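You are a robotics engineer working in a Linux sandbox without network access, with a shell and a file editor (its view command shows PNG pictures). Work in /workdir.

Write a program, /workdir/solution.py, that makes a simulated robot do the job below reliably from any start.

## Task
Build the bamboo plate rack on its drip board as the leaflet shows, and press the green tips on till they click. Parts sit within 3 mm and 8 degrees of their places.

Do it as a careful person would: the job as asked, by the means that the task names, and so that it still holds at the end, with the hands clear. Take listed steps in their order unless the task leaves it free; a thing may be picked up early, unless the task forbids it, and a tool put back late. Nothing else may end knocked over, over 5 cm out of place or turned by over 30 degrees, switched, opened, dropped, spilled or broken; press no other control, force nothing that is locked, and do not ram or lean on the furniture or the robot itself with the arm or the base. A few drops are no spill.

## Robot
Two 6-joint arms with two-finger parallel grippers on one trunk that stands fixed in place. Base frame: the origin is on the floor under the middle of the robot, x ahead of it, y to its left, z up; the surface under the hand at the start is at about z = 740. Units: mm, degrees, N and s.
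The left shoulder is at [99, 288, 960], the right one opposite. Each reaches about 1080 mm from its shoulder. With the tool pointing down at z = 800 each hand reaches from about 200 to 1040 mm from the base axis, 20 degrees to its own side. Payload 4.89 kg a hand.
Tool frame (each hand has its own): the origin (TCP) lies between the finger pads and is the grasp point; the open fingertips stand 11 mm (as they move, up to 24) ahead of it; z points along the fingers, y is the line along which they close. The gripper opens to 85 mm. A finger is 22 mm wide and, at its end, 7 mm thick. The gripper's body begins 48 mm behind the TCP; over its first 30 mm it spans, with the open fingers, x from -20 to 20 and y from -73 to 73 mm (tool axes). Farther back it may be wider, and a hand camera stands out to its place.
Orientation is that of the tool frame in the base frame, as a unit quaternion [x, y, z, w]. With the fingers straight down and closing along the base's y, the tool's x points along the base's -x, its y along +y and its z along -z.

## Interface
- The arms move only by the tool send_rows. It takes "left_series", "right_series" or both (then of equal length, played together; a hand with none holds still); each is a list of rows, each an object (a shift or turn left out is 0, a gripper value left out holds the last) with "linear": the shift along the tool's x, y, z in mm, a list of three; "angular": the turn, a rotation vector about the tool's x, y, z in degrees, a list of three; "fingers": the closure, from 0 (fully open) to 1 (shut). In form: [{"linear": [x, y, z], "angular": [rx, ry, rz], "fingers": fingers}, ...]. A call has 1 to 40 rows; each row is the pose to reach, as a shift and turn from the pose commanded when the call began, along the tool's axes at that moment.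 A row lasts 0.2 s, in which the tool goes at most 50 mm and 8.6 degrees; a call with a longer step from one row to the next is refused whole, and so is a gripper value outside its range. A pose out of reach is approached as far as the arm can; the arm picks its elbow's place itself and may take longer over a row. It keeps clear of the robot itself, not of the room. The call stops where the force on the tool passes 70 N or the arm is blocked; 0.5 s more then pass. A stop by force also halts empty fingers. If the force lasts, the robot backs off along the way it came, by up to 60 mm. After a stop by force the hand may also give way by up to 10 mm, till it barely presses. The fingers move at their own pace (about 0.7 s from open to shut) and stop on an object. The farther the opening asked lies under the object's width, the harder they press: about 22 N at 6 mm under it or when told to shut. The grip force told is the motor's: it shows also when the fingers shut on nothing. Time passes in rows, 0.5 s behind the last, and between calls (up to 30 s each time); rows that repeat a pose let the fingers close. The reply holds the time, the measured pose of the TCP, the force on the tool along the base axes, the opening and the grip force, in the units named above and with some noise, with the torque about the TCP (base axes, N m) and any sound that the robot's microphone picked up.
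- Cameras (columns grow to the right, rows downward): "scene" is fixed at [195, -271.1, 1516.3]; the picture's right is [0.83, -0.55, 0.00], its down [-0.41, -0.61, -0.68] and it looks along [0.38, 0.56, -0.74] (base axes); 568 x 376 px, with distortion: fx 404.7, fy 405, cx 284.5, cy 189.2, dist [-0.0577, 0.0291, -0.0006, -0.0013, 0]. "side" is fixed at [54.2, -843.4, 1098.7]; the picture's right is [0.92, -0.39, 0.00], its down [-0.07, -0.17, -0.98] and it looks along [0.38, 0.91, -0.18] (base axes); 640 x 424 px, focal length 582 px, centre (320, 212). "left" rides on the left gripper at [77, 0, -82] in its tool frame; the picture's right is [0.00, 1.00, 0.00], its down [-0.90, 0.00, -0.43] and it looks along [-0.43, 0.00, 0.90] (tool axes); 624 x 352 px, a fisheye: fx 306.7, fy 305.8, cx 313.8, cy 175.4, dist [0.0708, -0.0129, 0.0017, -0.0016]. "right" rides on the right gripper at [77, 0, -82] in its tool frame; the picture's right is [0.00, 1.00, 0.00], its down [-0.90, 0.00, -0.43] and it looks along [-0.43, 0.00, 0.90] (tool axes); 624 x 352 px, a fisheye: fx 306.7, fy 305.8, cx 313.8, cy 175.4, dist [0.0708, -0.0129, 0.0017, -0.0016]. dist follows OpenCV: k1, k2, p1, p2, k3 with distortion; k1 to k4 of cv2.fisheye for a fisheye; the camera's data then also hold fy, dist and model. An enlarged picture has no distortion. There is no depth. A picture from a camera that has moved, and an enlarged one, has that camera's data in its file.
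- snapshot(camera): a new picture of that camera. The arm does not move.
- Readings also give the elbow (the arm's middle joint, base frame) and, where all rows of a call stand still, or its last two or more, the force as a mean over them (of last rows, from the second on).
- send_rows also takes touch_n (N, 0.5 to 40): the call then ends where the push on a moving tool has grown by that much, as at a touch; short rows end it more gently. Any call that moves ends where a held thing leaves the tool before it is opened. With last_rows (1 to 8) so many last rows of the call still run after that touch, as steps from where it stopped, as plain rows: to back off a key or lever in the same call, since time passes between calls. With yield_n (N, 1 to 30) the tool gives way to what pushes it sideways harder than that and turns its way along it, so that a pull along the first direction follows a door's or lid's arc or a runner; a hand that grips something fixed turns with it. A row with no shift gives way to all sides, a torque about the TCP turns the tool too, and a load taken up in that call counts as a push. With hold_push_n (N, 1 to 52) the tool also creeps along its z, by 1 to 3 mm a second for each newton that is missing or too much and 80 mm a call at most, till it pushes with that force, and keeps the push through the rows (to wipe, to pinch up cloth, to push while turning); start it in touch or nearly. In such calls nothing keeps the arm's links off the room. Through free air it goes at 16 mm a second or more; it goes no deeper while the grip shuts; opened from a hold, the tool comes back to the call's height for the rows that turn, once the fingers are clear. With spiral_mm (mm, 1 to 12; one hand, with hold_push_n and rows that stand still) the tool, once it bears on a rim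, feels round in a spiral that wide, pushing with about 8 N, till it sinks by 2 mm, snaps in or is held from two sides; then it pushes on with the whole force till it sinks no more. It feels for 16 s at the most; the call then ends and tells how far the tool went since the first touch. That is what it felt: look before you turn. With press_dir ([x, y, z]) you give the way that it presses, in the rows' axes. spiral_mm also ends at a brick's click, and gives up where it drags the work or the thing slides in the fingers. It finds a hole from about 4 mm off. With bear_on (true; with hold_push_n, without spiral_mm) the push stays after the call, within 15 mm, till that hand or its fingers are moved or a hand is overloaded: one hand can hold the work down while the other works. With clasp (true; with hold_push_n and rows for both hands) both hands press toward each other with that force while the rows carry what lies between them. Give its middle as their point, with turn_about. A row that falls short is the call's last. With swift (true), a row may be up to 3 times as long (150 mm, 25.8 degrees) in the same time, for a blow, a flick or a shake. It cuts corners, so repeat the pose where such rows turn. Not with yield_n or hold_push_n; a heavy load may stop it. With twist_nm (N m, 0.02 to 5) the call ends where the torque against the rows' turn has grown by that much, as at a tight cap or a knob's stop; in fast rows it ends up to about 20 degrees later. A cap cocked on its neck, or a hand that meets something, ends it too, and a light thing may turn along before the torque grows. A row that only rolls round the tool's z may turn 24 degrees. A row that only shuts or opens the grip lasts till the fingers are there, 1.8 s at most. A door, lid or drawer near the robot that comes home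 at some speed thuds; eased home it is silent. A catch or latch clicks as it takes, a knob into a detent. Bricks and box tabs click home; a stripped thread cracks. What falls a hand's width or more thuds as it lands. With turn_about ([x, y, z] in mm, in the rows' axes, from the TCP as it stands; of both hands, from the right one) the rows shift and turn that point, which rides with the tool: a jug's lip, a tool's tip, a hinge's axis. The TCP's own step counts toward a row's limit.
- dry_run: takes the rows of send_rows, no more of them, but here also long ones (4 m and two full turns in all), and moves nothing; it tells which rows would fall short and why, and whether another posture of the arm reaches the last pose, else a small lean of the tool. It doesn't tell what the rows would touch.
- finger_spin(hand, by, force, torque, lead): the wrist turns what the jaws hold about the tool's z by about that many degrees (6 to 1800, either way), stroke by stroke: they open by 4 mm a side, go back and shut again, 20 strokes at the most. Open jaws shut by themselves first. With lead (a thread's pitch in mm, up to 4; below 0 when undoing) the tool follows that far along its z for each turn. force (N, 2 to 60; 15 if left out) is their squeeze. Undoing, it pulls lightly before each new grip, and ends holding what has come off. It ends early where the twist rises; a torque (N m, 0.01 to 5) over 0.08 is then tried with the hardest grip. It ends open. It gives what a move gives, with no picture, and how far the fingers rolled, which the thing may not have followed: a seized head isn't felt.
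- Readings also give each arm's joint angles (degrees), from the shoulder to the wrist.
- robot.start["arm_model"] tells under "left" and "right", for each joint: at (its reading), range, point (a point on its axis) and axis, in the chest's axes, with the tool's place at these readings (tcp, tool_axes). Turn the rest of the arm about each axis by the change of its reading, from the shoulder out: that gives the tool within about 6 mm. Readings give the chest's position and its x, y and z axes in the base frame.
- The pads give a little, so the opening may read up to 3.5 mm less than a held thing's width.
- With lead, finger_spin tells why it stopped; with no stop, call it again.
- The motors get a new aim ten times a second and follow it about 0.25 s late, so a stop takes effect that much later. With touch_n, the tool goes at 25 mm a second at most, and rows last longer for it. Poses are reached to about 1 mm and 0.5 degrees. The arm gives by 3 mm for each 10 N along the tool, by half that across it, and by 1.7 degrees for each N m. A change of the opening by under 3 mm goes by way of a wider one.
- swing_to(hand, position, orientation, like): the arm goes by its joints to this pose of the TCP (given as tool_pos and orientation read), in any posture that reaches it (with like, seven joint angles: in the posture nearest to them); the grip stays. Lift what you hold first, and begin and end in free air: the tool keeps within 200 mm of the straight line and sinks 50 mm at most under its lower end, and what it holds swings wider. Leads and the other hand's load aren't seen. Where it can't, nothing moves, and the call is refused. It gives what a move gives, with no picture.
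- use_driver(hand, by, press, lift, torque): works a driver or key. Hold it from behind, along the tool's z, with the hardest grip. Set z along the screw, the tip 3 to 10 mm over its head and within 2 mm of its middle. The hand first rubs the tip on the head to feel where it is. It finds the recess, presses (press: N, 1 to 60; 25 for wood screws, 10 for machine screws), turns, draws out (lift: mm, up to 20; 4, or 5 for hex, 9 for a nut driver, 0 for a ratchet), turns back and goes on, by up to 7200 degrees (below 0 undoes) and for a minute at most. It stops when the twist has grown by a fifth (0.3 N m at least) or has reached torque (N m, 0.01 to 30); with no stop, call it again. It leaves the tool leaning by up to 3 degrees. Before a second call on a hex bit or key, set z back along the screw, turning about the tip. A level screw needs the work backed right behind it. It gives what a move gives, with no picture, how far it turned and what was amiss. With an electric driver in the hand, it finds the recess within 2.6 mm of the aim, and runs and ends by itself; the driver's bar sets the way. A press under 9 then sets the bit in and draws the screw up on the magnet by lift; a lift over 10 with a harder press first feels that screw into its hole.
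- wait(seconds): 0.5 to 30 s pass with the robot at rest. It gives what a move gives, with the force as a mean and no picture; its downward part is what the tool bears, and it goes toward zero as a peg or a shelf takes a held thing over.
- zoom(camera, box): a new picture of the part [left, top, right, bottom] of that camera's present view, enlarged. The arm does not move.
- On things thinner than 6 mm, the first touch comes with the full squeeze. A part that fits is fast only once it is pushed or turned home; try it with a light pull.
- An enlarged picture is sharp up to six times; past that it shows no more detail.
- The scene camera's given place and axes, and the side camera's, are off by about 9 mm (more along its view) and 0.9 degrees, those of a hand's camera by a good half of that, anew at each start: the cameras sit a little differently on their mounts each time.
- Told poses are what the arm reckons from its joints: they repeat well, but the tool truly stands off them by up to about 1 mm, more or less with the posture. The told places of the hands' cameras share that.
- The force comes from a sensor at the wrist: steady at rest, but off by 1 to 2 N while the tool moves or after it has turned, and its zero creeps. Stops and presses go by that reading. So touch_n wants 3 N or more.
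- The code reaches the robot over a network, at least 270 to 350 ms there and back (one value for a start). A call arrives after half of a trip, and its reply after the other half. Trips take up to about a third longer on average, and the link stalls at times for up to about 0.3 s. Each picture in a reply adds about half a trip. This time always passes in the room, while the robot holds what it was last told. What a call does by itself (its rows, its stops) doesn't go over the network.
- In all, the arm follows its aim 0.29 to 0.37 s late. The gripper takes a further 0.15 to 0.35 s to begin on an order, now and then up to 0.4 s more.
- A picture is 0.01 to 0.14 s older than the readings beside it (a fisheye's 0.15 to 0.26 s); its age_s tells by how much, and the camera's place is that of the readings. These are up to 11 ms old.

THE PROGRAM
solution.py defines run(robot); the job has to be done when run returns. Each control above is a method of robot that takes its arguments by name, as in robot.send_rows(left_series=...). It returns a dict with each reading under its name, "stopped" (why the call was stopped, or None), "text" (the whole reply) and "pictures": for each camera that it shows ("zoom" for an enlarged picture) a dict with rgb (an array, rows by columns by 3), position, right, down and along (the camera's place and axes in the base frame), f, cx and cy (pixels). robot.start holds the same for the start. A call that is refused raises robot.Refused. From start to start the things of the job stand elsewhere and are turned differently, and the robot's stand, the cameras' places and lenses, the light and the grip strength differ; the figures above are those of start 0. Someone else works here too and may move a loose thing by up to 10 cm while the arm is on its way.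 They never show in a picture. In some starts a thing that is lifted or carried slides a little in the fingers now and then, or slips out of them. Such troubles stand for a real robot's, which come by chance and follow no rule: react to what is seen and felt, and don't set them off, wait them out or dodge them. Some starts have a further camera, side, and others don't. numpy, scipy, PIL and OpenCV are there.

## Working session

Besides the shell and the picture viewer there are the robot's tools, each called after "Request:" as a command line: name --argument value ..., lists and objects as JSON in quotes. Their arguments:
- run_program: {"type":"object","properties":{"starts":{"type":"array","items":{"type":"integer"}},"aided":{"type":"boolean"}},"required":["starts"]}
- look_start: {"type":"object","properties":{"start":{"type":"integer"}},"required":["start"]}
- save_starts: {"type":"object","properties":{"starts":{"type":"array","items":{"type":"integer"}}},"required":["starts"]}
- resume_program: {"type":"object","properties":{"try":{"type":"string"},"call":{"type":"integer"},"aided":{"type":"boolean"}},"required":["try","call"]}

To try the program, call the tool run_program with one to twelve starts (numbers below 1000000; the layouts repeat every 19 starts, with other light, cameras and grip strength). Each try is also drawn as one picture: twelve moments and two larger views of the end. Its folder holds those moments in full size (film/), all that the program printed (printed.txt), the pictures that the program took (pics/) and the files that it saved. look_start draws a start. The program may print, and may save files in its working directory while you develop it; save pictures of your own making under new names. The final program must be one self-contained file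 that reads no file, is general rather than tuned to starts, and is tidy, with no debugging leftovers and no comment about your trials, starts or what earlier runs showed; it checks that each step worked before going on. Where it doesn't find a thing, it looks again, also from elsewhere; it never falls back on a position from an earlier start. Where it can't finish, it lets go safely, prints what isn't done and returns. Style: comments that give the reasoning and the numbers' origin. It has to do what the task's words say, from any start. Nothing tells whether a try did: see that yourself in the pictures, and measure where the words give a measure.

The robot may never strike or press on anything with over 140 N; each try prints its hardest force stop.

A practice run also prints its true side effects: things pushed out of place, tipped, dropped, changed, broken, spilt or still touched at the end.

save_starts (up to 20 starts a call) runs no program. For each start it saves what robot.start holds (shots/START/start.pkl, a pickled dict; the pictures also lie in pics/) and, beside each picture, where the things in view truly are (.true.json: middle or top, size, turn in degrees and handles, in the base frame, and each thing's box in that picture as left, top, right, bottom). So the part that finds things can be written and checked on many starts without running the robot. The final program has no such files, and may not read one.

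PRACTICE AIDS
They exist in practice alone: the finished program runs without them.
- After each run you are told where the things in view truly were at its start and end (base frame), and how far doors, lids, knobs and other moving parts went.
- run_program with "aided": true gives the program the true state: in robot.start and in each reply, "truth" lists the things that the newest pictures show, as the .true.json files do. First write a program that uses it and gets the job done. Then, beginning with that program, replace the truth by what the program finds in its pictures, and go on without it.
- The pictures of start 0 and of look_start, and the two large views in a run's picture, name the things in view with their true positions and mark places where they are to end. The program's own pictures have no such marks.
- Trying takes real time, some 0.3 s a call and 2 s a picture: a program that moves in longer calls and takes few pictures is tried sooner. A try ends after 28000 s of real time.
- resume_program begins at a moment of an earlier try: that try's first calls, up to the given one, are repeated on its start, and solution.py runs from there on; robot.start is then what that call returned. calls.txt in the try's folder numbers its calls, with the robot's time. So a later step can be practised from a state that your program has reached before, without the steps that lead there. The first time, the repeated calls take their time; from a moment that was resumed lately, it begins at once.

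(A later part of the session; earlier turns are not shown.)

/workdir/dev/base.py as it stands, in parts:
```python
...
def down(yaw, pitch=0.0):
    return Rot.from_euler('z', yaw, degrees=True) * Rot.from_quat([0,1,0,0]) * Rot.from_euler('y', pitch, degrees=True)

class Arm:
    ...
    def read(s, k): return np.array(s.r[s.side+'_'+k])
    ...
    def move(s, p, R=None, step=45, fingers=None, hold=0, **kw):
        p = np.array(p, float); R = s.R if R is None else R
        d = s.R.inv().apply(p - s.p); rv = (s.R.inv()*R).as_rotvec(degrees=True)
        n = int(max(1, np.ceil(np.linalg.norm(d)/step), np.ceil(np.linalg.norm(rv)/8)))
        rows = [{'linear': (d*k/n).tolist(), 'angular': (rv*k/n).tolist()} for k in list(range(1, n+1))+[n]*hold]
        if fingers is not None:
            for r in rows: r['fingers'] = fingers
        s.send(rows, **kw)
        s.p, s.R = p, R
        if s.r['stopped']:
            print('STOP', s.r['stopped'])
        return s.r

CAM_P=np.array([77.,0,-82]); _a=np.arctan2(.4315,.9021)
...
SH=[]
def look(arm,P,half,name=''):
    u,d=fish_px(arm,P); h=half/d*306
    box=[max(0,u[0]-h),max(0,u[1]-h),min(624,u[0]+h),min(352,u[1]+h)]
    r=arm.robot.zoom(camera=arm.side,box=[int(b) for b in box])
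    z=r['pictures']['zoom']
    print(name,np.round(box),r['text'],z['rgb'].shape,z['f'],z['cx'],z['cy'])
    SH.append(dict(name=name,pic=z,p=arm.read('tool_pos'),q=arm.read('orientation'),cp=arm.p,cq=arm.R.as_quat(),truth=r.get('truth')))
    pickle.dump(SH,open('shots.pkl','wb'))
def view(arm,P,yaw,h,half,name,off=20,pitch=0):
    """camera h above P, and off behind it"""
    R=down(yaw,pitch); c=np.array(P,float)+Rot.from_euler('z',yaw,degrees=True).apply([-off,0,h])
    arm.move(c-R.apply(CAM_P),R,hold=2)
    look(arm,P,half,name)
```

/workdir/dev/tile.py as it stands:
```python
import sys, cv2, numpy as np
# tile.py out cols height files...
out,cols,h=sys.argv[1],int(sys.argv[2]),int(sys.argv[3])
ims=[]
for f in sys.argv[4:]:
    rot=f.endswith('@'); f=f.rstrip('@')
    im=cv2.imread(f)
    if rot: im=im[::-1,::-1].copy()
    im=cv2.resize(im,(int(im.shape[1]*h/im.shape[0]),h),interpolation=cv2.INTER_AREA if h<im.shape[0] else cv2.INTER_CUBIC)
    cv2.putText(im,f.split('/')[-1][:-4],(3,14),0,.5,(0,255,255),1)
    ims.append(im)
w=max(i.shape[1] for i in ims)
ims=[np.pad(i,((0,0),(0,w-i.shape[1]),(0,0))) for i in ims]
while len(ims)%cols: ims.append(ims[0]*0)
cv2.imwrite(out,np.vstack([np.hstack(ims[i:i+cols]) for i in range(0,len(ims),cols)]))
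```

Request:
run_program --starts '[0]' --aided true

```text
start 0: the program ran to its end; ended at 56 s after 33 calls; force stops 0; side effects: none; picture: runs/004_start0/film.png
truly, at the start (base frame, mm): drip board middle [689.0, 334.0, 750.0], turned -105.0 degrees; cross bar middle [644.0, 606.0, 750.0], turned -13.0 degrees; long rail middle [439.0, 288.0, 751.0], turned -170.0 degrees; cross bar middle [544.0, 523.0, 750.0], turned 0.0 degrees; long rail middle [440.0, 99.0, 751.0], turned -145.0 degrees; short peg middle [566.0, 147.0, 790.0], turned -92.0 degrees; short peg middle [564.0, 103.0, 790.0], turned -92.0 degrees; short peg middle [610.0, 146.0, 790.0], turned -92.0 degrees; short peg middle [608.0, 102.0, 790.0], turned -92.0 degrees; short peg middle [654.0, 144.0, 790.0], turned -92.0 degrees; short peg middle [652.0, 100.0, 790.0], turned -92.0 degrees; tall peg middle [698.0, 142.0, 808.0], turned -92.0 degrees; tall peg middle [696.0, 98.0, 808.0], turned -92.0 degrees; tall peg middle [742.0, 141.0, 808.0], turned -92.0 degrees; tall peg middle [740.0, 97.0, 808.0], turned -92.0 degrees; spoon pot middle [431.0, 478.0, 783.0], turned 94.0 degrees
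truly, at the end (base frame, mm): drip board middle [689.0, 334.0, 750.0], turned -105.0 degrees; cross bar middle [644.0, 606.0, 750.0], turned -13.0 degrees; long rail middle [439.0, 288.0, 751.0], turned -170.0 degrees; cross bar middle [544.0, 523.0, 750.0], turned 0.0 degrees; long rail middle [440.0, 99.0, 751.0], turned -145.0 degrees; short peg middle [566.0, 147.0, 790.0], turned -92.0 degrees; short peg middle [564.0, 103.0, 790.0], turned -92.0 degrees; short peg middle [610.0, 146.0, 790.0], turned -92.0 degrees; short peg middle [608.0, 102.0, 790.0], turned -92.0 degrees; short peg middle [654.0, 144.0, 790.0], turned -92.0 degrees; short peg middle [652.0, 100.0, 790.0], turned -92.0 degrees; tall peg middle [698.0, 142.0, 808.0], turned -92.0 degrees; tall peg middle [696.0, 98.0, 808.0], turned -92.0 degrees; tall peg middle [742.0, 141.0, 808.0], turned -92.0 degrees; tall peg middle [740.0, 97.0, 808.0], turned -92.0 degrees; spoon pot middle [431.0, 478.0, 783.0], turned 94.0 degrees
dict_keys(['stopped', 'text', 'taken', 'truth', 'pictures']) taken
0.60 times; it has an f, cx and cy of its own {'position': array([ 526. ,  442.4, 1101. ]), 'right': array([ 0.e+00,  1.e+00, -9.e-04]), 'down': array([9.022e-01, 3.000e-04, 4.314e-01]), 'along': array([ 4.314e-01, -8.000e-04, -9.022e-01]), 'f': 183.9, 'cx': 315.7, 'cy': 311.0, 'age_s': 0.187, 'rgb': (624, 624, 3)}
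board0 [163.   0. 465. 282.] 1.74 times; it has an f, cx and cy of its own (624, 624, 3) 534.3 313.7 390.3
board-70 [163.   0. 465. 282.] 1.74 times; it has an f, cx and cy of its own (624, 624, 3) 534.3 313.7 390.3
board70 [163.   0. 465. 282.] 1.74 times; it has an f, cx and cy of its own (624, 624, 3) 534.3 313.7 390.3
bar_hi [220.  28. 408. 217.] 3.01 times; it has an f, cx and cy of its own (624, 624, 3) 922.5 313.1 494.4
STOP stopped in row 11 (left hand): the arm was blocked (forearm on something outside); the commanded pose is now the measured one
bar [172.   0. 456. 234.] 1.87 times; it has an f, cx and cy of its own (624, 624, 3) 573.8 313.9 447.3
bar_obl [193.  94. 435. 336.] 2.28 times; it has an f, cx and cy of its own (624, 624, 3) 699.0 314.0 205.8
pot [200.  42. 427. 269.] 2.50 times; it has an f, cx and cy of its own (624, 624, 3) 768.2 312.9 373.2
rail [147.   0. 480. 250.] 1.55 times; it has an f, cx and cy of its own (624, 624, 3) 476.1 312.5 412.5
rail_obl [152.  65. 476. 352.] 1.61 times; it has an f, cx and cy of its own (624, 624, 3) 493.0 312.6 240.8
tip [273. 192. 355. 274.] 7.30 times; it has an f, cx and cy of its own (624, 624, 3) 2238.3 317.8 -114.2
tip [287.  43. 341.  98.] 7.59 times; it has an f, cx and cy of its own (624, 624, 3) 2327.8 318.1 1146.9
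pegs [164.   0. 464. 294.] 1.76 times; it has an f, cx and cy of its own (624, 624, 3) 540.5 312.5 378.3
pegs [153.   0. 475. 314.] 1.62 times; it has an f, cx and cy of its own (624, 624, 3) 495.4 313.7 353.1
tall [233. 129. 395. 291.] 3.63 times; it has an f, cx and cy of its own (624, 624, 3) 1114.7 315.1 179.1
short [243. 116. 385. 258.] 4.22 times; it has an f, cx and cy of its own (624, 624, 3) 1293.2 313.0 261.8
```

```bash
cd /workdir; cat > dev/dump.py <<'E'
import pickle,sys,cv2,os
S=pickle.load(open(sys.argv[1]+'/shots.pkl','rb'))
os.makedirs('dev/s',exist_ok=True)
for i,s in enumerate(S):
    cv2.imwrite(f'dev/s/{i:02d}.png',s['pic']['rgb'][:,:,::-1]); print(i,s['name'],s['p'],s['q'],s['cp'].round(1))
E
python3 dev/dump.py runs/004_start0; python3 dev/tile.py dev/t.png 3 520 dev/s/{00,03,06,07,08,09,11,13,14}.png; python3 dev/tile.py dev/t2.png 3 300 $(ls runs/004_start0/film/* | sed -n 4,6p)
```

```text
0 board0 [676.1 333.7 957.9] [0. 1. 0. 0.] [676. 334. 958.]
1 board-70 [684.7 346.5 958.2] [ 0.574  0.819 -0.001  0.   ] [684.6 346.2 958. ]
2 board70 [684.3 321.5 957.6] [-0.573  0.82   0.001  0.   ] [684.6 321.8 958. ]
3 bar_hi [550.8 523.  918. ] [ 0.001  1.     0.    -0.001] [551. 523. 918.]
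4 bar [548.2 543.  862.9] [-0.542  0.841  0.002  0.002] [544. 570. 838.]
5 bar_obl [515.3 469.6 862.8] [-0.542  0.841  0.001  0.001] [544. 490. 838.]
6 pot [405.8 502.3 931.9] [-0.542  0.841  0.001  0.001] [431. 475. 908.]
7 rail [347.5 374.7 891.9] [-0.612  0.791  0.     0.002] [430.8 334.3 868. ]
8 rail_obl [325.  287.6 861.7] [-0.612  0.791  0.001  0.001] [446.5 245.7 838. ]
9 tip [456.3 381.4 842.2] [0.211 0.977 0.002 0.   ] [527. 385. 818.]
10 tip [529.  347.7 971.7] [0.211 0.977 0.002 0.   ] [607. 385. 948.]
11 pegs [448.   93.2 990.6] [0.211 0.977 0.002 0.   ] [639. 120. 968.]
12 pegs [465.6  99.4 970.8] [ 0.841  0.541  0.002 -0.001] [652. 133. 948.]
13 tall [531.5  80.5 960.7] [ 0.841  0.541  0.002 -0.002] [720. 143. 938.]
14 short [415.3 139.2 951. ] [ 0.841  0.541  0.002 -0.001] [590. 148. 928.]
```

View /workdir/dev/t.png

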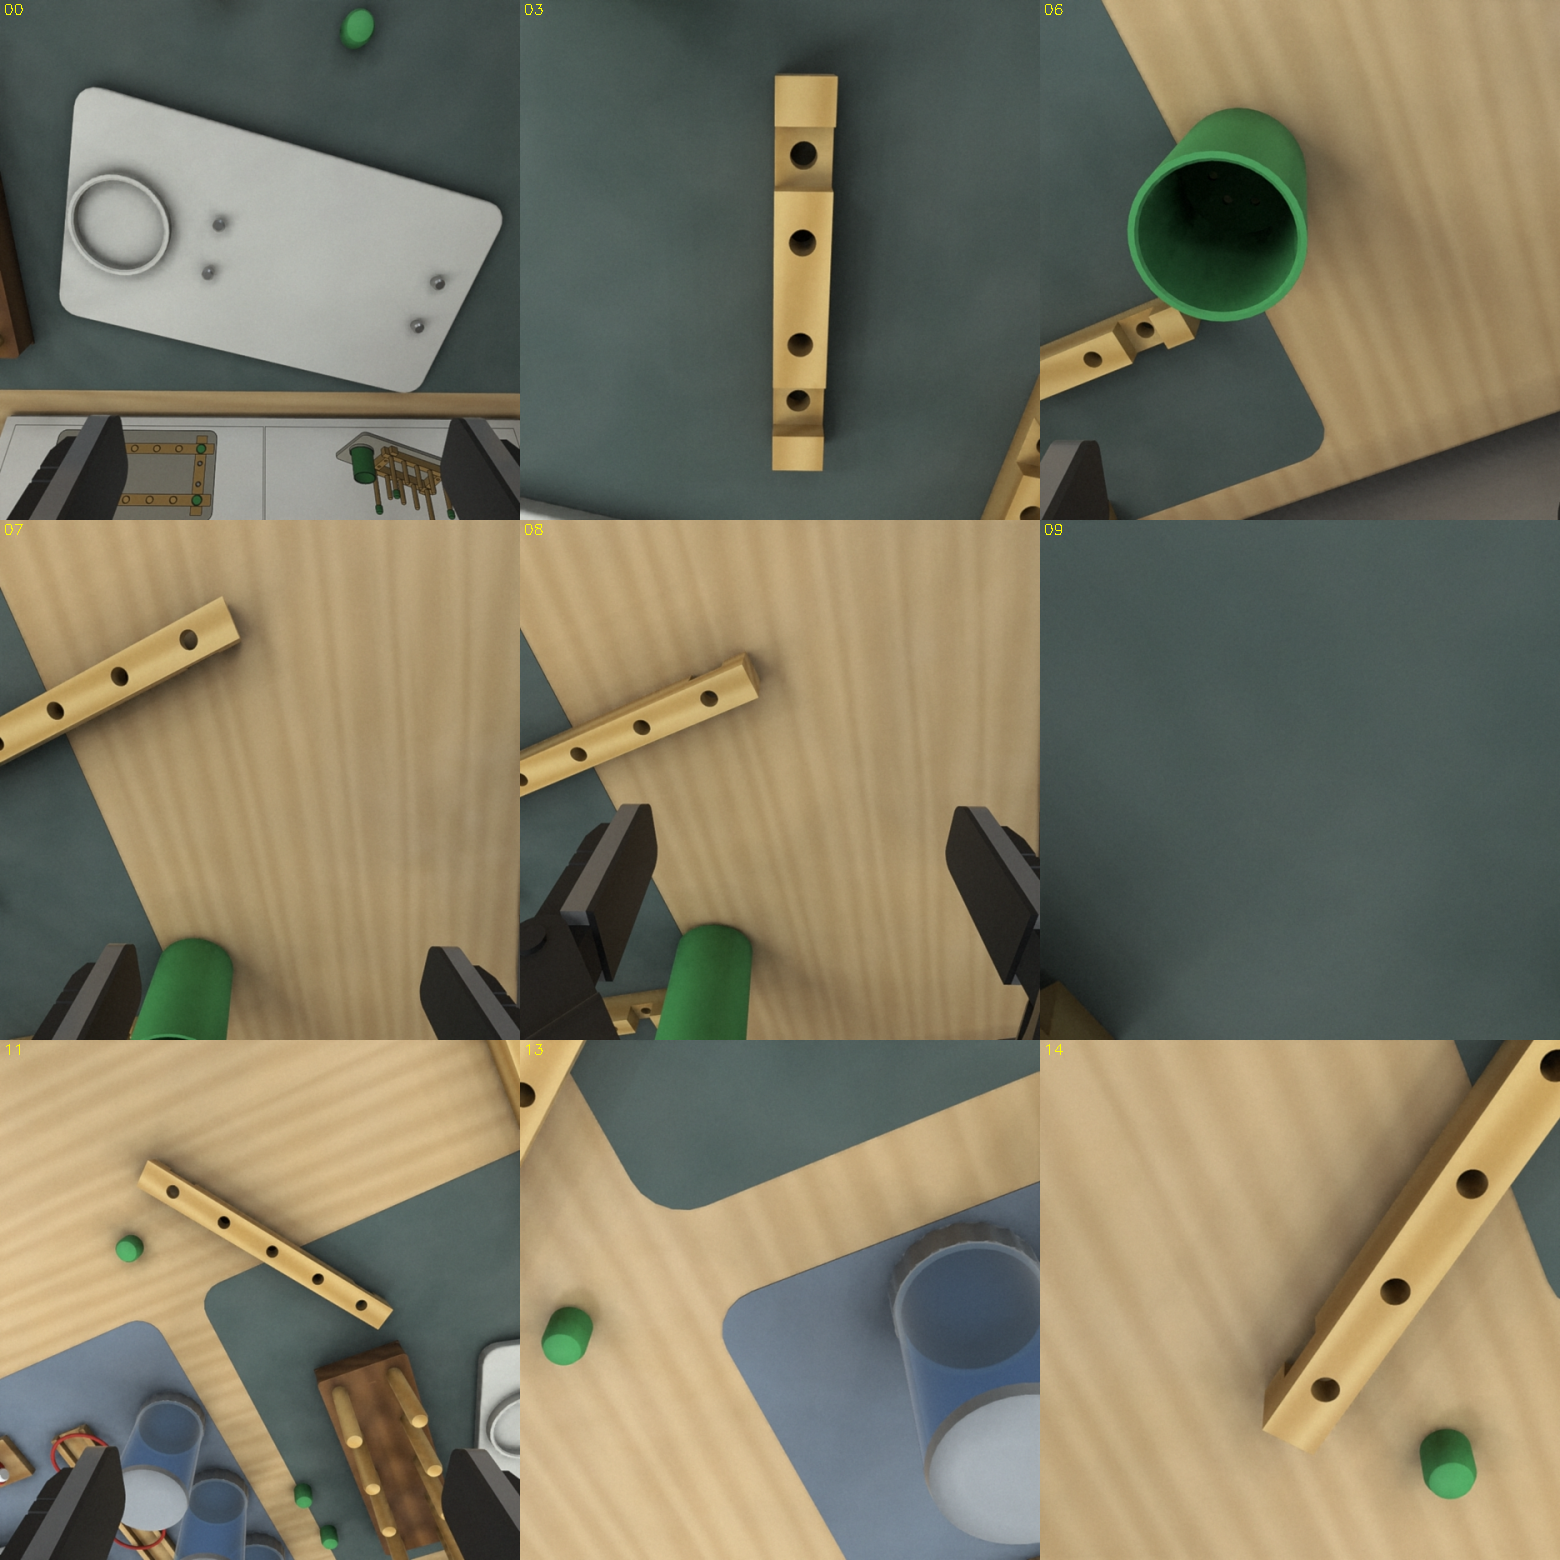

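View /workdir/dev/t2.png

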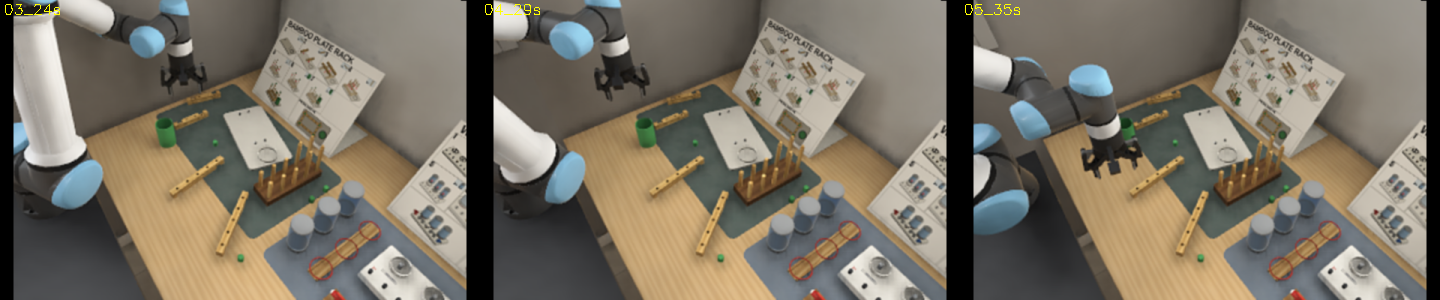

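```bash
cd /workdir; python3 - <<'E'
s=open('dev/base.py').read()
s=s.replace("""            print('STOP', s.r['stopped'])
""","""            print('STOP', s.r['stopped'])
            s.p=s.read('tool_pos'); s.R=Rot.from_quat(s.read('orientation'))
""").replace("    print(name,np.round(box),r['text'],z['rgb'].shape,z['f'],z['cx'],z['cy'])\n","")
s+='''
def ext(arm,cam,P,half,name=''):
    c=arm.robot.start['pictures'][cam]; d=np.array(P)-c['position']
    z=d@c['along']; u=c['cx']+c['f']*(d@c['right'])/z; v=c['cy']+c['f']*(d@c['down'])/z; h=half*c['f']/z
    H,W=c['rgb'].shape[:2]
    r=arm.robot.zoom(camera=cam,box=[int(max(0,u-h)),int(max(0,v-h)),int(min(W,u+h)),int(min(H,v+h))])
    SH.append(dict(name=name,pic=r['pictures']['zoom'],p=arm.read('tool_pos'),q=arm.read('orientation'),cp=arm.p,cq=arm.R.as_quat(),truth=r.get('truth'),gap=arm.read('finger_gap')))
    pickle.dump(SH,open('shots.pkl','wb'))
'''
open('dev/base.py','w').write(s)
E
cat dev/base.py > solution.py; cat >> solution.py <<'E'
def run(robot):
    L=Arm(robot,'left'); R=Arm(robot,'right')
    # right gripper in front of the side camera
    P=np.array([330,-200,930.])
    az=np.degrees(np.arctan2(P[1]+843.4,P[0]-54.2))
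    for yaw,f in ((az-90,0),(az,0),(az,0.7),(az,1)):
        R.move(P,down(yaw),fingers=f,hold=5); print(f,R.read('finger_gap'),R.read('gripper_force'))
        ext(R,'side',P+[0,0,90],125,f'grip{yaw:.0f}_{f}')
    ext(R,'side',P+[0,0,200],260,'wrist')
    for f in (.9,.8,.7,.6,.5,.4,.3,.2,.1,0):
        R.move(P,fingers=f); print(f,R.read('finger_gap'),R.r['time'])
    r=R.move([450,-450,1050],down(0))
    view(L,[439,288,750],10,260,120,'rail0',off=60)
    view(L,[439,288,750],100,200,110,'rail',off=30)
    view(L,[439,288,750],100,130,110,'rail_obl',off=130)
    view(L,[439,288,750],-80,200,110,'rail',off=30)
    view(L,[439,288,750],-160,260,120,'rail',off=60)
    view(L,[439,288,750],-80,200,110,'railp',off=-40,pitch=25)
    view(L,[439,288,750],-80,200,110,'railp',off=150,pitch=-25)
    view(L,[439,288,750],10,200,110,'railp',off=150,pitch=-25)
    view(L,[553,388,750],0,130,25,'tip',off=120)
    view(L,[553,388,750],0,200,25,'tip',off=20)
    L.move(L.p+[0,0,100])
    view(L,[652,120,800],0,250,130,'pegs',off=90)
    view(L,[652,120,800],-90,230,130,'pegs',off=90)
    view(L,[720,120,860],-90,160,50,'tall',off=100)
    view(L,[590,125,820],-90,190,50,'short',off=100)
    L.move([565.5,147,900],down(-2),fingers=.68)
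    look(L,[565.5,147,830],25,'above')
    for n,P in (('short',[565.5,147,822]),('tall',[698,142,858])):
        L.move([P[0],P[1],920],fingers=.68)
        L.move(P,touch_n=6); print(L.r['text'])
        L.move(L.p,fingers=1); print(L.read('finger_gap'),L.read('gripper_force'),L.read('force'))
        L.move(L.p+[0,0,30],step=4); print(L.read('force'))
        L.move(L.p+[0,0,110],hold=2)
        look(L,L.p+[0,0,-40],60,n+'held')
        ext(L,'side',L.p+[0,0,-40],70,n+'held'); ext(L,'scene',L.p+[0,0,-40],70,n+'held')
        L.move(np.add(P,[0,0,30]))
        L.move(np.add(P,[0,0,-2]),touch_n=8); print(L.r['text'])
        L.move(L.p,fingers=.68)
        L.move([P[0],P[1],920])
E
```

```text
(no output)
```

Request:
run_program --starts '[0]' --aided true

```text
start 0: the program ran to its end; ended at 138 s after 75 calls; force stops 0; side effects: none; picture: runs/005_start0/film.png
truly, at the start (base frame, mm): drip board middle [689.0, 334.0, 750.0], turned -105.0 degrees; cross bar middle [644.0, 606.0, 750.0], turned -13.0 degrees; long rail middle [439.0, 288.0, 751.0], turned -170.0 degrees; cross bar middle [544.0, 523.0, 750.0], turned 0.0 degrees; long rail middle [440.0, 99.0, 751.0], turned -145.0 degrees; short peg middle [566.0, 147.0, 790.0], turned -92.0 degrees; short peg middle [564.0, 103.0, 790.0], turned -92.0 degrees; short peg middle [610.0, 146.0, 790.0], turned -92.0 degrees; short peg middle [608.0, 102.0, 790.0], turned -92.0 degrees; short peg middle [654.0, 144.0, 790.0], turned -92.0 degrees; short peg middle [652.0, 100.0, 790.0], turned -92.0 degrees; tall peg middle [698.0, 142.0, 808.0], turned -92.0 degrees; tall peg middle [696.0, 98.0, 808.0], turned -92.0 degrees; tall peg middle [742.0, 141.0, 808.0], turned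 -92.0 degrees; tall peg middle [740.0, 97.0, 808.0], turned -92.0 degrees; spoon pot middle [431.0, 478.0, 783.0], turned 94.0 degrees
truly, at the end (base frame, mm): drip board middle [689.0, 334.0, 750.0], turned -105.0 degrees; cross bar middle [644.0, 606.0, 750.0], turned -13.0 degrees; long rail middle [439.0, 288.0, 751.0], turned -170.0 degrees; cross bar middle [544.0, 523.0, 750.0], turned 0.0 degrees; long rail middle [440.0, 99.0, 751.0], turned -145.0 degrees; short peg middle [566.0, 147.0, 790.0], turned -92.0 degrees; short peg middle [564.0, 103.0, 790.0], turned -92.0 degrees; short peg middle [610.0, 146.0, 790.0], turned -92.0 degrees; short peg middle [608.0, 102.0, 790.0], turned -92.0 degrees; short peg middle [654.0, 144.0, 790.0], turned -92.0 degrees; short peg middle [652.0, 100.0, 790.0], turned -92.0 degrees; tall peg middle [698.0, 142.0, 808.0], turned -92.0 degrees; tall peg middle [696.0, 98.0, 808.0], turned -92.0 degrees; tall peg middle [742.0, 141.0, 808.0], turned -92.0 degrees; tall peg middle [740.0, 97.0, 808.0], turned -92.0 degrees; spoon pot middle [431.0, 478.0, 783.0], turned 94.0 degrees
.2, 1049.8]
right_orientation: [-0.001, 1.0, 0.001, 0.003]
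right_force: [-0.6, -0.7, 0.1]
right_moment: [0.12, -0.07, -0.01]
right_finger_gap: 85.1
right_gripper_force: 0.1
right_joint angles: [-24.6, -16.2, 0.0, 117.5, 101.6, 89.8, -24.7]
right_elbow: [-45.0, -364.0, 1368.0]
left joints allow a turn about the tool's z of: [180.0, -160.0]
chest position: [-0.0, 0.0, 959.9]
chest axes: [[1.0, 0.0, 0.0], [0.0, 1.0, 0.0], [0.0, 0.0, 1.0]]
stopped in row 1 (left hand): the force on the tool changed by as much as was asked; the commanded pose now lies on the row's line, as far along as the tool got
time: 121.8
left_tool_pos: [698.1, 141.2, 857.8]
left_orientation: [0.017, 1.0, 0.0, -0.001]
left_force: [-0.2, -0.3, -0.1]
left_moment: [0.04, -0.03, 0.01]
left_finger_gap: 27.8
left_gripper_force: 0.0
left_joint angles: [12.5, 35.9, 0.0, 85.6, 121.4, 90.0, 10.6]
left_elbow: [302.0, 358.9, 1304.0]
right_tool_pos: [449.8, -450.2, 1049.8]
right_orientation: [-0.001, 1.0, 0.001, 0.002]
right_force: [-0.2, -0.5, 0.3]
right_moment: [0.07, -0.03, -0.03]
right_finger_gap: 85.1
right_gripper_force: 0.1
right_joint angles: [-24.6, -16.2, 0.0, 117.5, 101.6, 89.8, -24.7]
right_elbow: [-45.0, -364.0, 1368.0]
left joints allow a turn about the tool's z of: [180.0, -160.0]
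chest position: [-0.0, 0.0, 959.9]
chest axes: [[1.0, 0.0, 0.0], [0.0, 1.0, 0.0], [0.0, 0.0, 1.0]]
11.8 21.3 [-0.3 -0.2  0.3]
[ 0.2 -0.3 -0.6]
STOP stopped in row 1 (left hand): the force on the tool changed by as much as was asked; the commanded pose now lies on the row's line, as far along as the tool got
time: 134.6
left_tool_pos: [698.5, 141.5, 857.7]
left_orientation: [0.017, 1.0, 0.0, 0.0]
left_force: [-0.1, 0.1, 1.1]
left_moment: [0.0, -0.03, 0.0]
left_finger_gap: 11.8
left_gripper_force: 22.0
left_joint angles: [12.5, 35.9, 0.0, 85.5, 121.4, 90.0, 10.5]
left_elbow: [301.9, 359.0, 1304.1]
right_tool_pos: [449.8, -450.2, 1049.8]
right_orientation: [-0.001, 1.0, 0.001, 0.002]
right_force: [0.3, -0.3, 0.4]
right_moment: [0.04, 0.03, -0.01]
right_finger_gap: 85.1
right_gripper_force: 0.0
right_joint angles: [-24.6, -16.2, 0.0, 117.5, 101.6, 89.8, -24.7]
right_elbow: [-45.0, -364.0, 1368.0]
left joints allow a turn about the tool's z of: [180.0, -160.0]
chest position: [-0.0, 0.0, 959.9]
chest axes: [[1.0, 0.0, 0.0], [0.0, 1.0, 0.0], [0.0, 0.0, 1.0]]
stopped in row 1 (left hand): the force on the tool changed by as much as was asked; the commanded pose now lies on the row's line, as far along as the tool got
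```

```bash
cd /workdir; grep -v -E "^(right_|chest|left_(ori|mom|joint|elb|gripper|finger)|left joints)" runs/005_start0/printed.txt | cut -c1-150 | head -40; python3 dev/dump.py runs/005_start0 | cut -d' ' -f1,2 | tr '\n' ';'; python3 dev/tile.py dev/t.png 2 420 dev/s/{00,01,02,04}.png; python3 dev/tile.py dev/t2.png 4 380 dev/s/{07,13,16,17,18,20,21,23}.png
```

```text
0 85.1 0.1
0 85.1 0.1
0.7 25.2 0.1
1 0.0 16.1
0.9 8.1 18.2
0.8 16.6 19.7
0.7 25.9 21.4
0.6 34.0 23.1
0.5 43.3 24.7
0.4 51.1 26.1
0.3 59.9 27.9
0.2 68.1 29.6
0.1 77.3 31.4
0 85.1 33.1
time: 100.3
left_tool_pos: [565.3, 147.2, 822.1]
left_force: [-0.6, -0.1, 0.2]
11.8 22.2 [-0.9 -0.1  0.4]
[0.  0.2 0. ]
STOP stopped in row 1 (left hand): the force on the tool changed by as much as was asked; the commanded pose now lies on the row's line, as far along 
time: 113.2
left_tool_pos: [565.5, 147.1, 822.1]
left_force: [0.3, 0.3, 0.9]
stopped in row 1 (left hand): the force on the tool changed by as much as was asked; the commanded pose now lies on the row's line, as far along as th
time: 121.8
left_tool_pos: [698.1, 141.2, 857.8]
left_force: [-0.2, -0.3, -0.1]
11.8 21.3 [-0.3 -0.2  0.3]
[ 0.2 -0.3 -0.6]
STOP stopped in row 1 (left hand): the force on the tool changed by as much as was asked; the commanded pose now lies on the row's line, as far along 
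time: 134.6
left_tool_pos: [698.5, 141.5, 857.7]
left_force: [-0.1, 0.1, 1.1]
stopped in row 1 (left hand): the force on the tool changed by as much as was asked; the commanded pose now lies on the row's line, as far along as th
0 grip-23_0;1 grip67_0;2 grip67_0.7;3 grip67_1;4 wrist;5 rail0;6 rail;7 rail_obl;8 rail;9 rail;10 railp;11 railp;12 railp;13 tip;14 tip;15 pegs;16 pegs;17 tall;18 short;19 above;20 shortheld;21 shortheld;22 shortheld;23 tallheld;24 tallheld;25 tallheld;
```

View /workdir/dev/t.png

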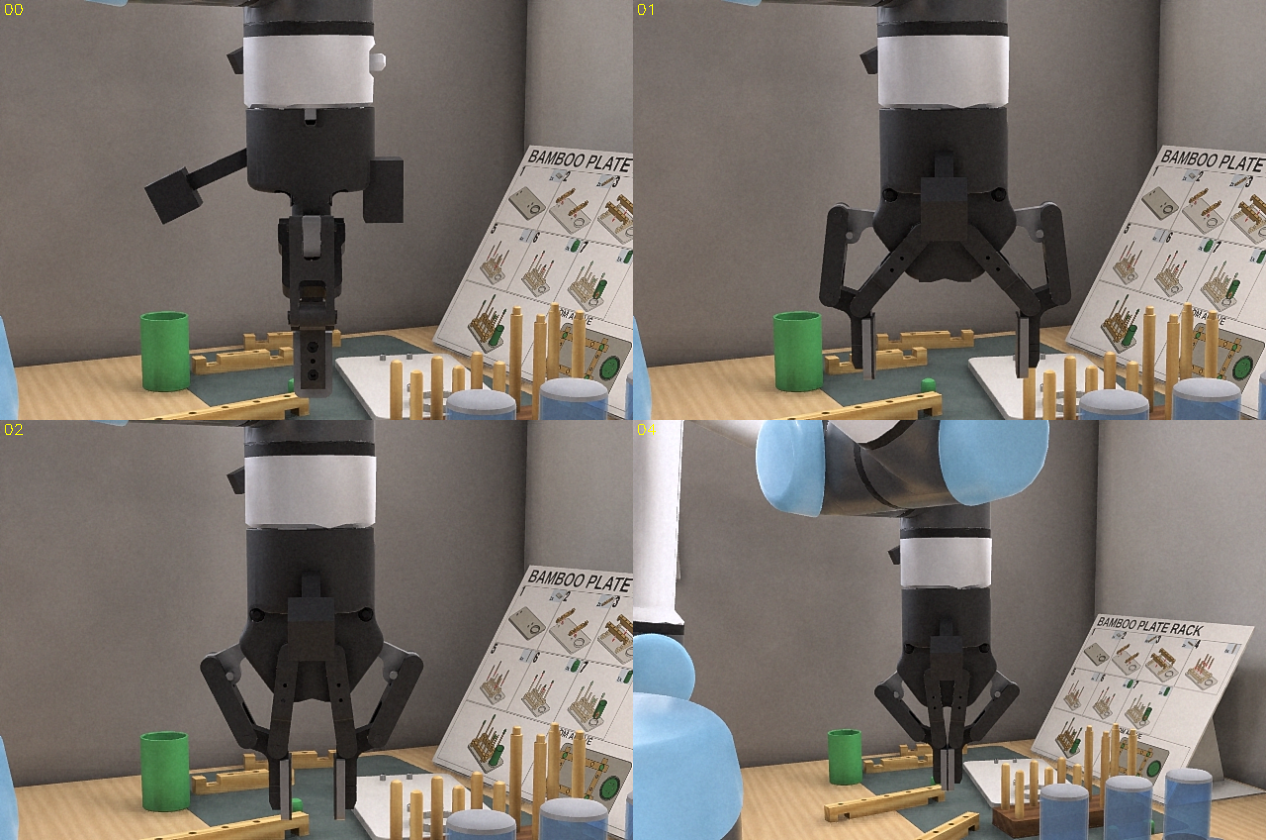

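View /workdir/dev/t2.png

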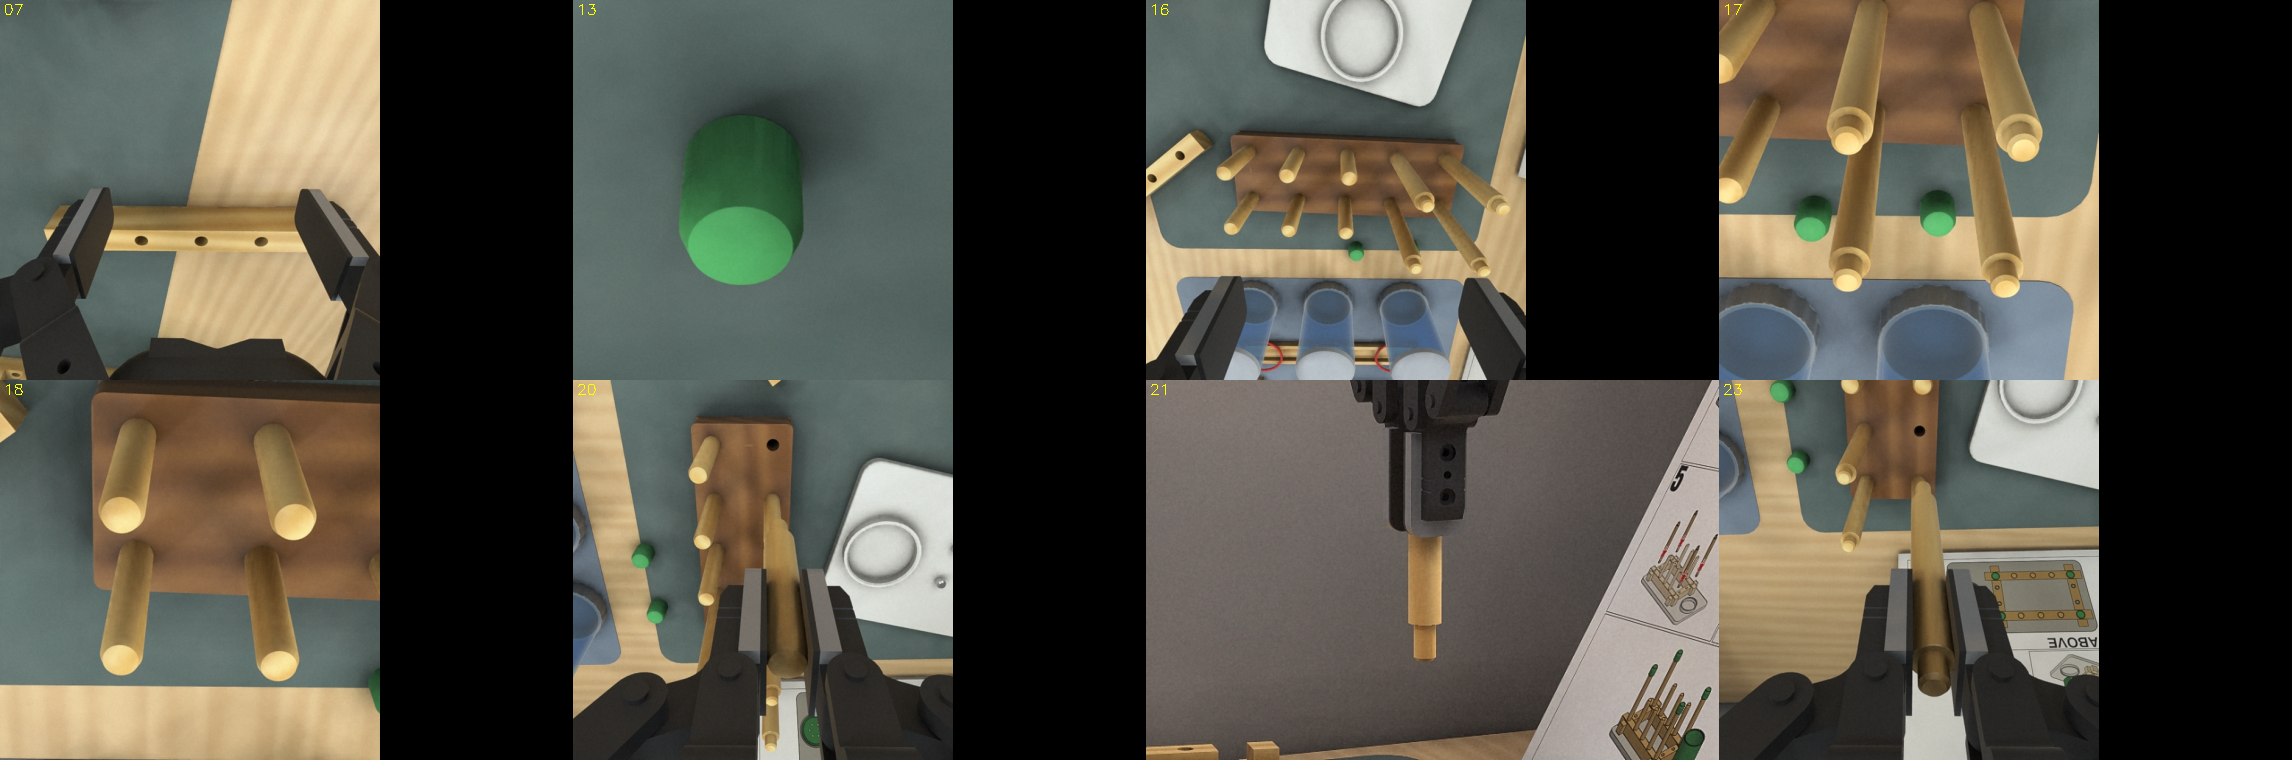

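```bash
cd /workdir; cat > dev/cal0.py <<'E'
import pickle, numpy as np, cv2
from scipy.spatial.transform import Rotation as Rot
from scipy.optimize import least_squares
from scipy import ndimage as ndi
np.set_printoptions(precision=2,suppress=True,linewidth=150)
S=pickle.load(open('runs/005_start0/shots.pkl','rb'))
for s in S[5:21]:
    c=s['pic']; R=Rot.from_quat(s['q'])
    M=np.array([c['right'],c['down'],c['along']]).T
    print(s['name'],R.inv().apply(c['position']-s['p']), (R.inv().as_matrix()@M)[:,2].round(4).tolist(), s['p']-s['cp'], (Rot.from_quat(s['cq']).inv()*R).as_rotvec(degrees=True))
for k in range(6):
    d=pickle.load(open(f'shots/{k}/start.pkl','rb'))
    print([Rot.from_quat(d[h+'_orientation']).inv().apply(d['pictures'][h]['position']-d[h+'_tool_pos']) for h in ('left','right')])
E
python3 dev/cal0.py
```

```text
rail0 [ 76.25   0.5  -81.9 ] [-0.431, -0.0005, 0.9024] [-0.44  0.15 -0.4 ] [-0.02  0.23  0.24]
rail [ 76.25  -0.49 -81.51] [-0.4286, -0.001, 0.9035] [0.06 0.21 0.6 ] [ 0.1  -0.24  0.18]
rail_obl [ 76.43  -0.97 -81.81] [-0.4285, -0.0008, 0.9036] [-0.6   0.59 -0.1 ] [ 0.1  -0.24  0.18]
rail [ 77.37   0.36 -81.64] [-0.4304, 0.0014, 0.9027] [-0.06  0.19  0.1 ] [-0.06 -0.25  0.02]
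rail [ 77.49  -0.21 -81.48] [-0.4287, 0.0016, 0.9034] [-0.33  0.11  0.2 ] [-0.09 -0.13 -0.17]
railp [ 77.61   0.43 -81.81] [-0.4307, 0.0015, 0.9025] [-0.75  0.09 -0.14] [0.06 0.09 0.21]
railp [ 76.91   0.56 -81.94] [-0.4312, 0.002, 0.9023] [ 0.11  0.63 -0.32] [ 0.05 -0.09 -0.07]
railp [ 76.19   0.8  -81.51] [-0.4299, -0.0019, 0.9029] [ 0.37 -0.09  0.18] [-0.13  0.07  0.04]
tip [ 76.36   0.45 -81.75] [-0.4319, 0.0006, 0.9019] [-0.6  0.1 -0.1] [0.   0.11 0.11]
tip [ 76.67   0.55 -81.85] [-0.4319, 0.0003, 0.9019] [ 0.3 -0.2  0. ] [0.   0.11 0.11]
pegs [ 76.27   1.11 -81.55] [-0.4319, -0.0016, 0.9019] [-0.1 -0.1 -0.1] [-0.11  0.11  0.11]
pegs [ 77.62   0.25 -81.69] [-0.431, 0.0017, 0.9023] [ 0.2 -0.1  0.4] [0.24 0.08 0.  ]
tall [ 77.12   0.35 -81.99] [-0.4308, 0.002, 0.9025] [-0.1  0.4 -0.1] [0.24 0.08 0.  ]
short [ 77.5   0.9 -81.8] [-0.4308, -0.0006, 0.9024] [-0.2  0.2  0.1] [0. 0. 0.]
above [ 76.26   0.66 -82.2 ] [-0.4305, -0.0012, 0.9026] [-0.1  0.2 -0.2] [ 0.    0.   -0.17]
shortheld [ 76.36   0.76 -81.7 ] [-0.4303, -0.0008, 0.9026] [-0.4  0.2  0.1] [ 0.    0.   -0.17]
[array([ 76.5,   0.8, -81.7]), array([ 77.9,   0.7, -82.3])]
[array([ 76.44,   0.3 , -81.55]), array([ 77.8,   0.8, -82.3])]
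[array([ 77.24,  -0.3 , -81.95]), array([ 76.9,  -1. , -82.2])]
[array([ 76.6 ,  -0.91, -82.  ]), array([ 75.4,   0.7, -82.6])]
[array([ 77.5 ,  -0.35, -81.2 ]), array([ 77.4,  -0.9, -81.8])]
[array([ 76.2,   0.3, -81.9]), array([ 77.4,   0.9, -82.3])]
```

```bash
cd /workdir; cat > dev/cal1.py <<'E'
import pickle, numpy as np, cv2
from scipy.spatial.transform import Rotation as Rot
from scipy.optimize import least_squares
from scipy import ndimage as ndi
np.set_printoptions(precision=2,suppress=True,linewidth=150)
S=pickle.load(open('runs/005_start0/shots.pkl','rb'))
S4=pickle.load(open('runs/004_start0/shots.pkl','rb'))
CAM_P=np.array([77.,0,-82]); _a=np.arctan2(.4315,.9021)
CAM_R=np.array([[0,1,0],[-np.cos(_a),0,-np.sin(_a)],[-np.sin(_a),0,np.cos(_a)]]).T
def pose(s,cal,mode='b'):
    c=s['pic']; M=Rot.from_matrix(np.array([c['right'],c['down'],c['along']]).T).as_matrix(); p=np.array(c['position'])
    if mode=='a': R=Rot.from_quat(s['q']).as_matrix(); M=R@CAM_R; p=s['p']+R@CAM_P
    if mode=='c': p=s['p']+M@CAM_R.T@CAM_P
    if mode=='d': R=Rot.from_quat(s['cq']).as_matrix(); M=R@CAM_R; p=s['cp']+R@CAM_P
    return p+M@cal[:3], M@Rot.from_rotvec(cal[3:6],degrees=True).as_matrix()
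def proj(s,P,cal,mode='b'):
    p,M=pose(s,cal,mode); q=(np.asarray(P,float)-p)@M; c=s['pic']
    return c['f']*q[...,:2]/q[...,2:]+[c['cx'],c['cy']]
def back(s,u,z,cal,mode='b'):
    p,M=pose(s,cal,mode); c=s['pic']; u=np.atleast_2d(u)
    d=np.c_[(u-[c['cx'],c['cy']])/c['f'],np.ones(len(u))]@M.T
    return p+d*((z-p[2])/d[:,2:])
def holes(s,z,cal):
    g=s['pic']['rgb'][:,:,0].astype(np.float32)
    cl=cv2.morphologyEx(g,cv2.MORPH_CLOSE,cv2.getStructuringElement(cv2.MORPH_ELLIPSE,(45,45)))
    G=cv2.resize(g/cl,None,fx=4,fy=4,interpolation=cv2.INTER_CUBIC)
    cs,_=cv2.findContours((G<.72).astype(np.uint8),cv2.RETR_LIST,cv2.CHAIN_APPROX_NONE)
    out=[]
    for c in cs:
        if len(c)<60: continue
        W=back(s,(c[:,0]+.5)/4-.5,z,cal)[:,:2]
        A=np.c_[2*W,np.ones(len(W))]; x=np.linalg.lstsq(A,(W**2).sum(1),rcond=None)[0]; r=np.sqrt(x[2]+x[0]**2+x[1]**2)
        e=np.std(np.linalg.norm(W-x[:2],axis=1))
        if 3.3<r<5.3 and e<.25: out.append((x[:2],r,e,proj(s,[x[0],x[1],z],cal)))
    return out
if __name__=='__main__':
    obs=[]
    ax=np.array([np.cos(np.radians(10)),np.sin(np.radians(10))])
    for s in S[5:13]+S4[7:9]:
        H=holes(s,762,np.zeros(6))
        print(s['name'],[(h[0].round(1).tolist(),round(float(h[1]),2)) for h in H][:3],len(H))
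        for h in H:
            k=round((h[0]-[439,288])@ax/38)
            if np.linalg.norm(h[0]-[439,288]-k*38*ax)<15: obs.append((s,k,h[3]))
    for mode in 'acdb':
      for fix in (0,1):
        def res(x):
            a=np.radians(x[9]); 
            return np.concatenate([proj(s,x[6:9]+k*x[10]*np.array([np.cos(a),np.sin(a),0]),x[:6],mode)-u for s,k,u in obs]+[[fix*100*(x[8]-762)]])
        r=least_squares(res,[0,0,0,0,0,0,439,288,762,10,38])
        print(mode,r.x,np.sqrt(np.mean(r.fun**2)))
    np.save('dev/cal_s0.npy',r.x[:6])
E
python3 dev/cal1.py
```

```text
rail0 [([514.5, 307.5], 4.22), ([477.2, 301.3], 4.2), ([439.8, 295.0], 4.2)] 5
rail [([357.6, 276.0], 4.22), ([394.9, 282.3], 4.21), ([432.2, 288.6], 4.19)] 5
rail_obl [([568.7, 483.1], 3.53), ([396.2, 281.8], 4.14), ([433.5, 287.9], 4.15)] 4
rail [([477.5, 120.9], 4.19), ([508.6, 142.3], 4.18), ([521.1, 299.8], 4.24)] 7
rail [([366.0, 268.4], 4.17), ([403.2, 274.7], 4.19), ([440.5, 281.0], 4.2)] 5
railp [([520.4, 300.1], 4.21), ([483.1, 293.8], 4.19), ([446.0, 287.5], 4.19)] 5
railp [([385.2, 56.4], 4.12), ([416.2, 77.5], 4.13), ([447.3, 98.6], 4.16)] 10
railp [([515.2, 308.0], 4.17), ([477.9, 301.6], 4.17), ([440.4, 295.2], 4.21)] 5
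rail [([432.5, 291.1], 4.22), ([395.3, 284.8], 4.24), ([358.0, 278.5], 4.26)] 3
rail_obl [([484.5, 503.2], 3.9), ([432.6, 290.3], 4.17), ([395.5, 284.1], 4.21)] 4
a [ -6.8   -2.32  -1.52  -0.17   0.1   -0.45 438.61 287.55 762.14  10.03  37.97] 0.36410482637294345
a [ -6.81  -2.29  -1.39  -0.15   0.1   -0.46 438.61 287.55 762.    10.03  37.97] 0.36826814781796485
c [ -6.53  -2.3   -1.43  -0.23   0.01  -0.39 438.8  287.41 762.12   9.97  37.98] 0.29606006527436995
c [ -6.54  -2.28  -1.32  -0.21   0.02  -0.39 438.8  287.42 762.     9.97  37.98] 0.29969785747416217
d [ 53.37   5.95  -0.51   1.71  -9.6   -7.91 453.76 288.61 751.86  17.35  34.31] 61.92343001092861
d [ 54.59   3.67 -10.13   0.04  -9.94  -8.27 453.47 288.33 761.99  17.63  34.36] 62.0344437003991
b [ -5.77  -1.82  -2.3   -0.21  -0.2   -0.38 439.37 287.92 762.69   9.86  37.99] 0.2731444017020616
b [ -5.83  -1.7   -1.64  -0.09  -0.18  -0.38 439.4  287.95 762.     9.87  37.98] 0.38730330620617914
```

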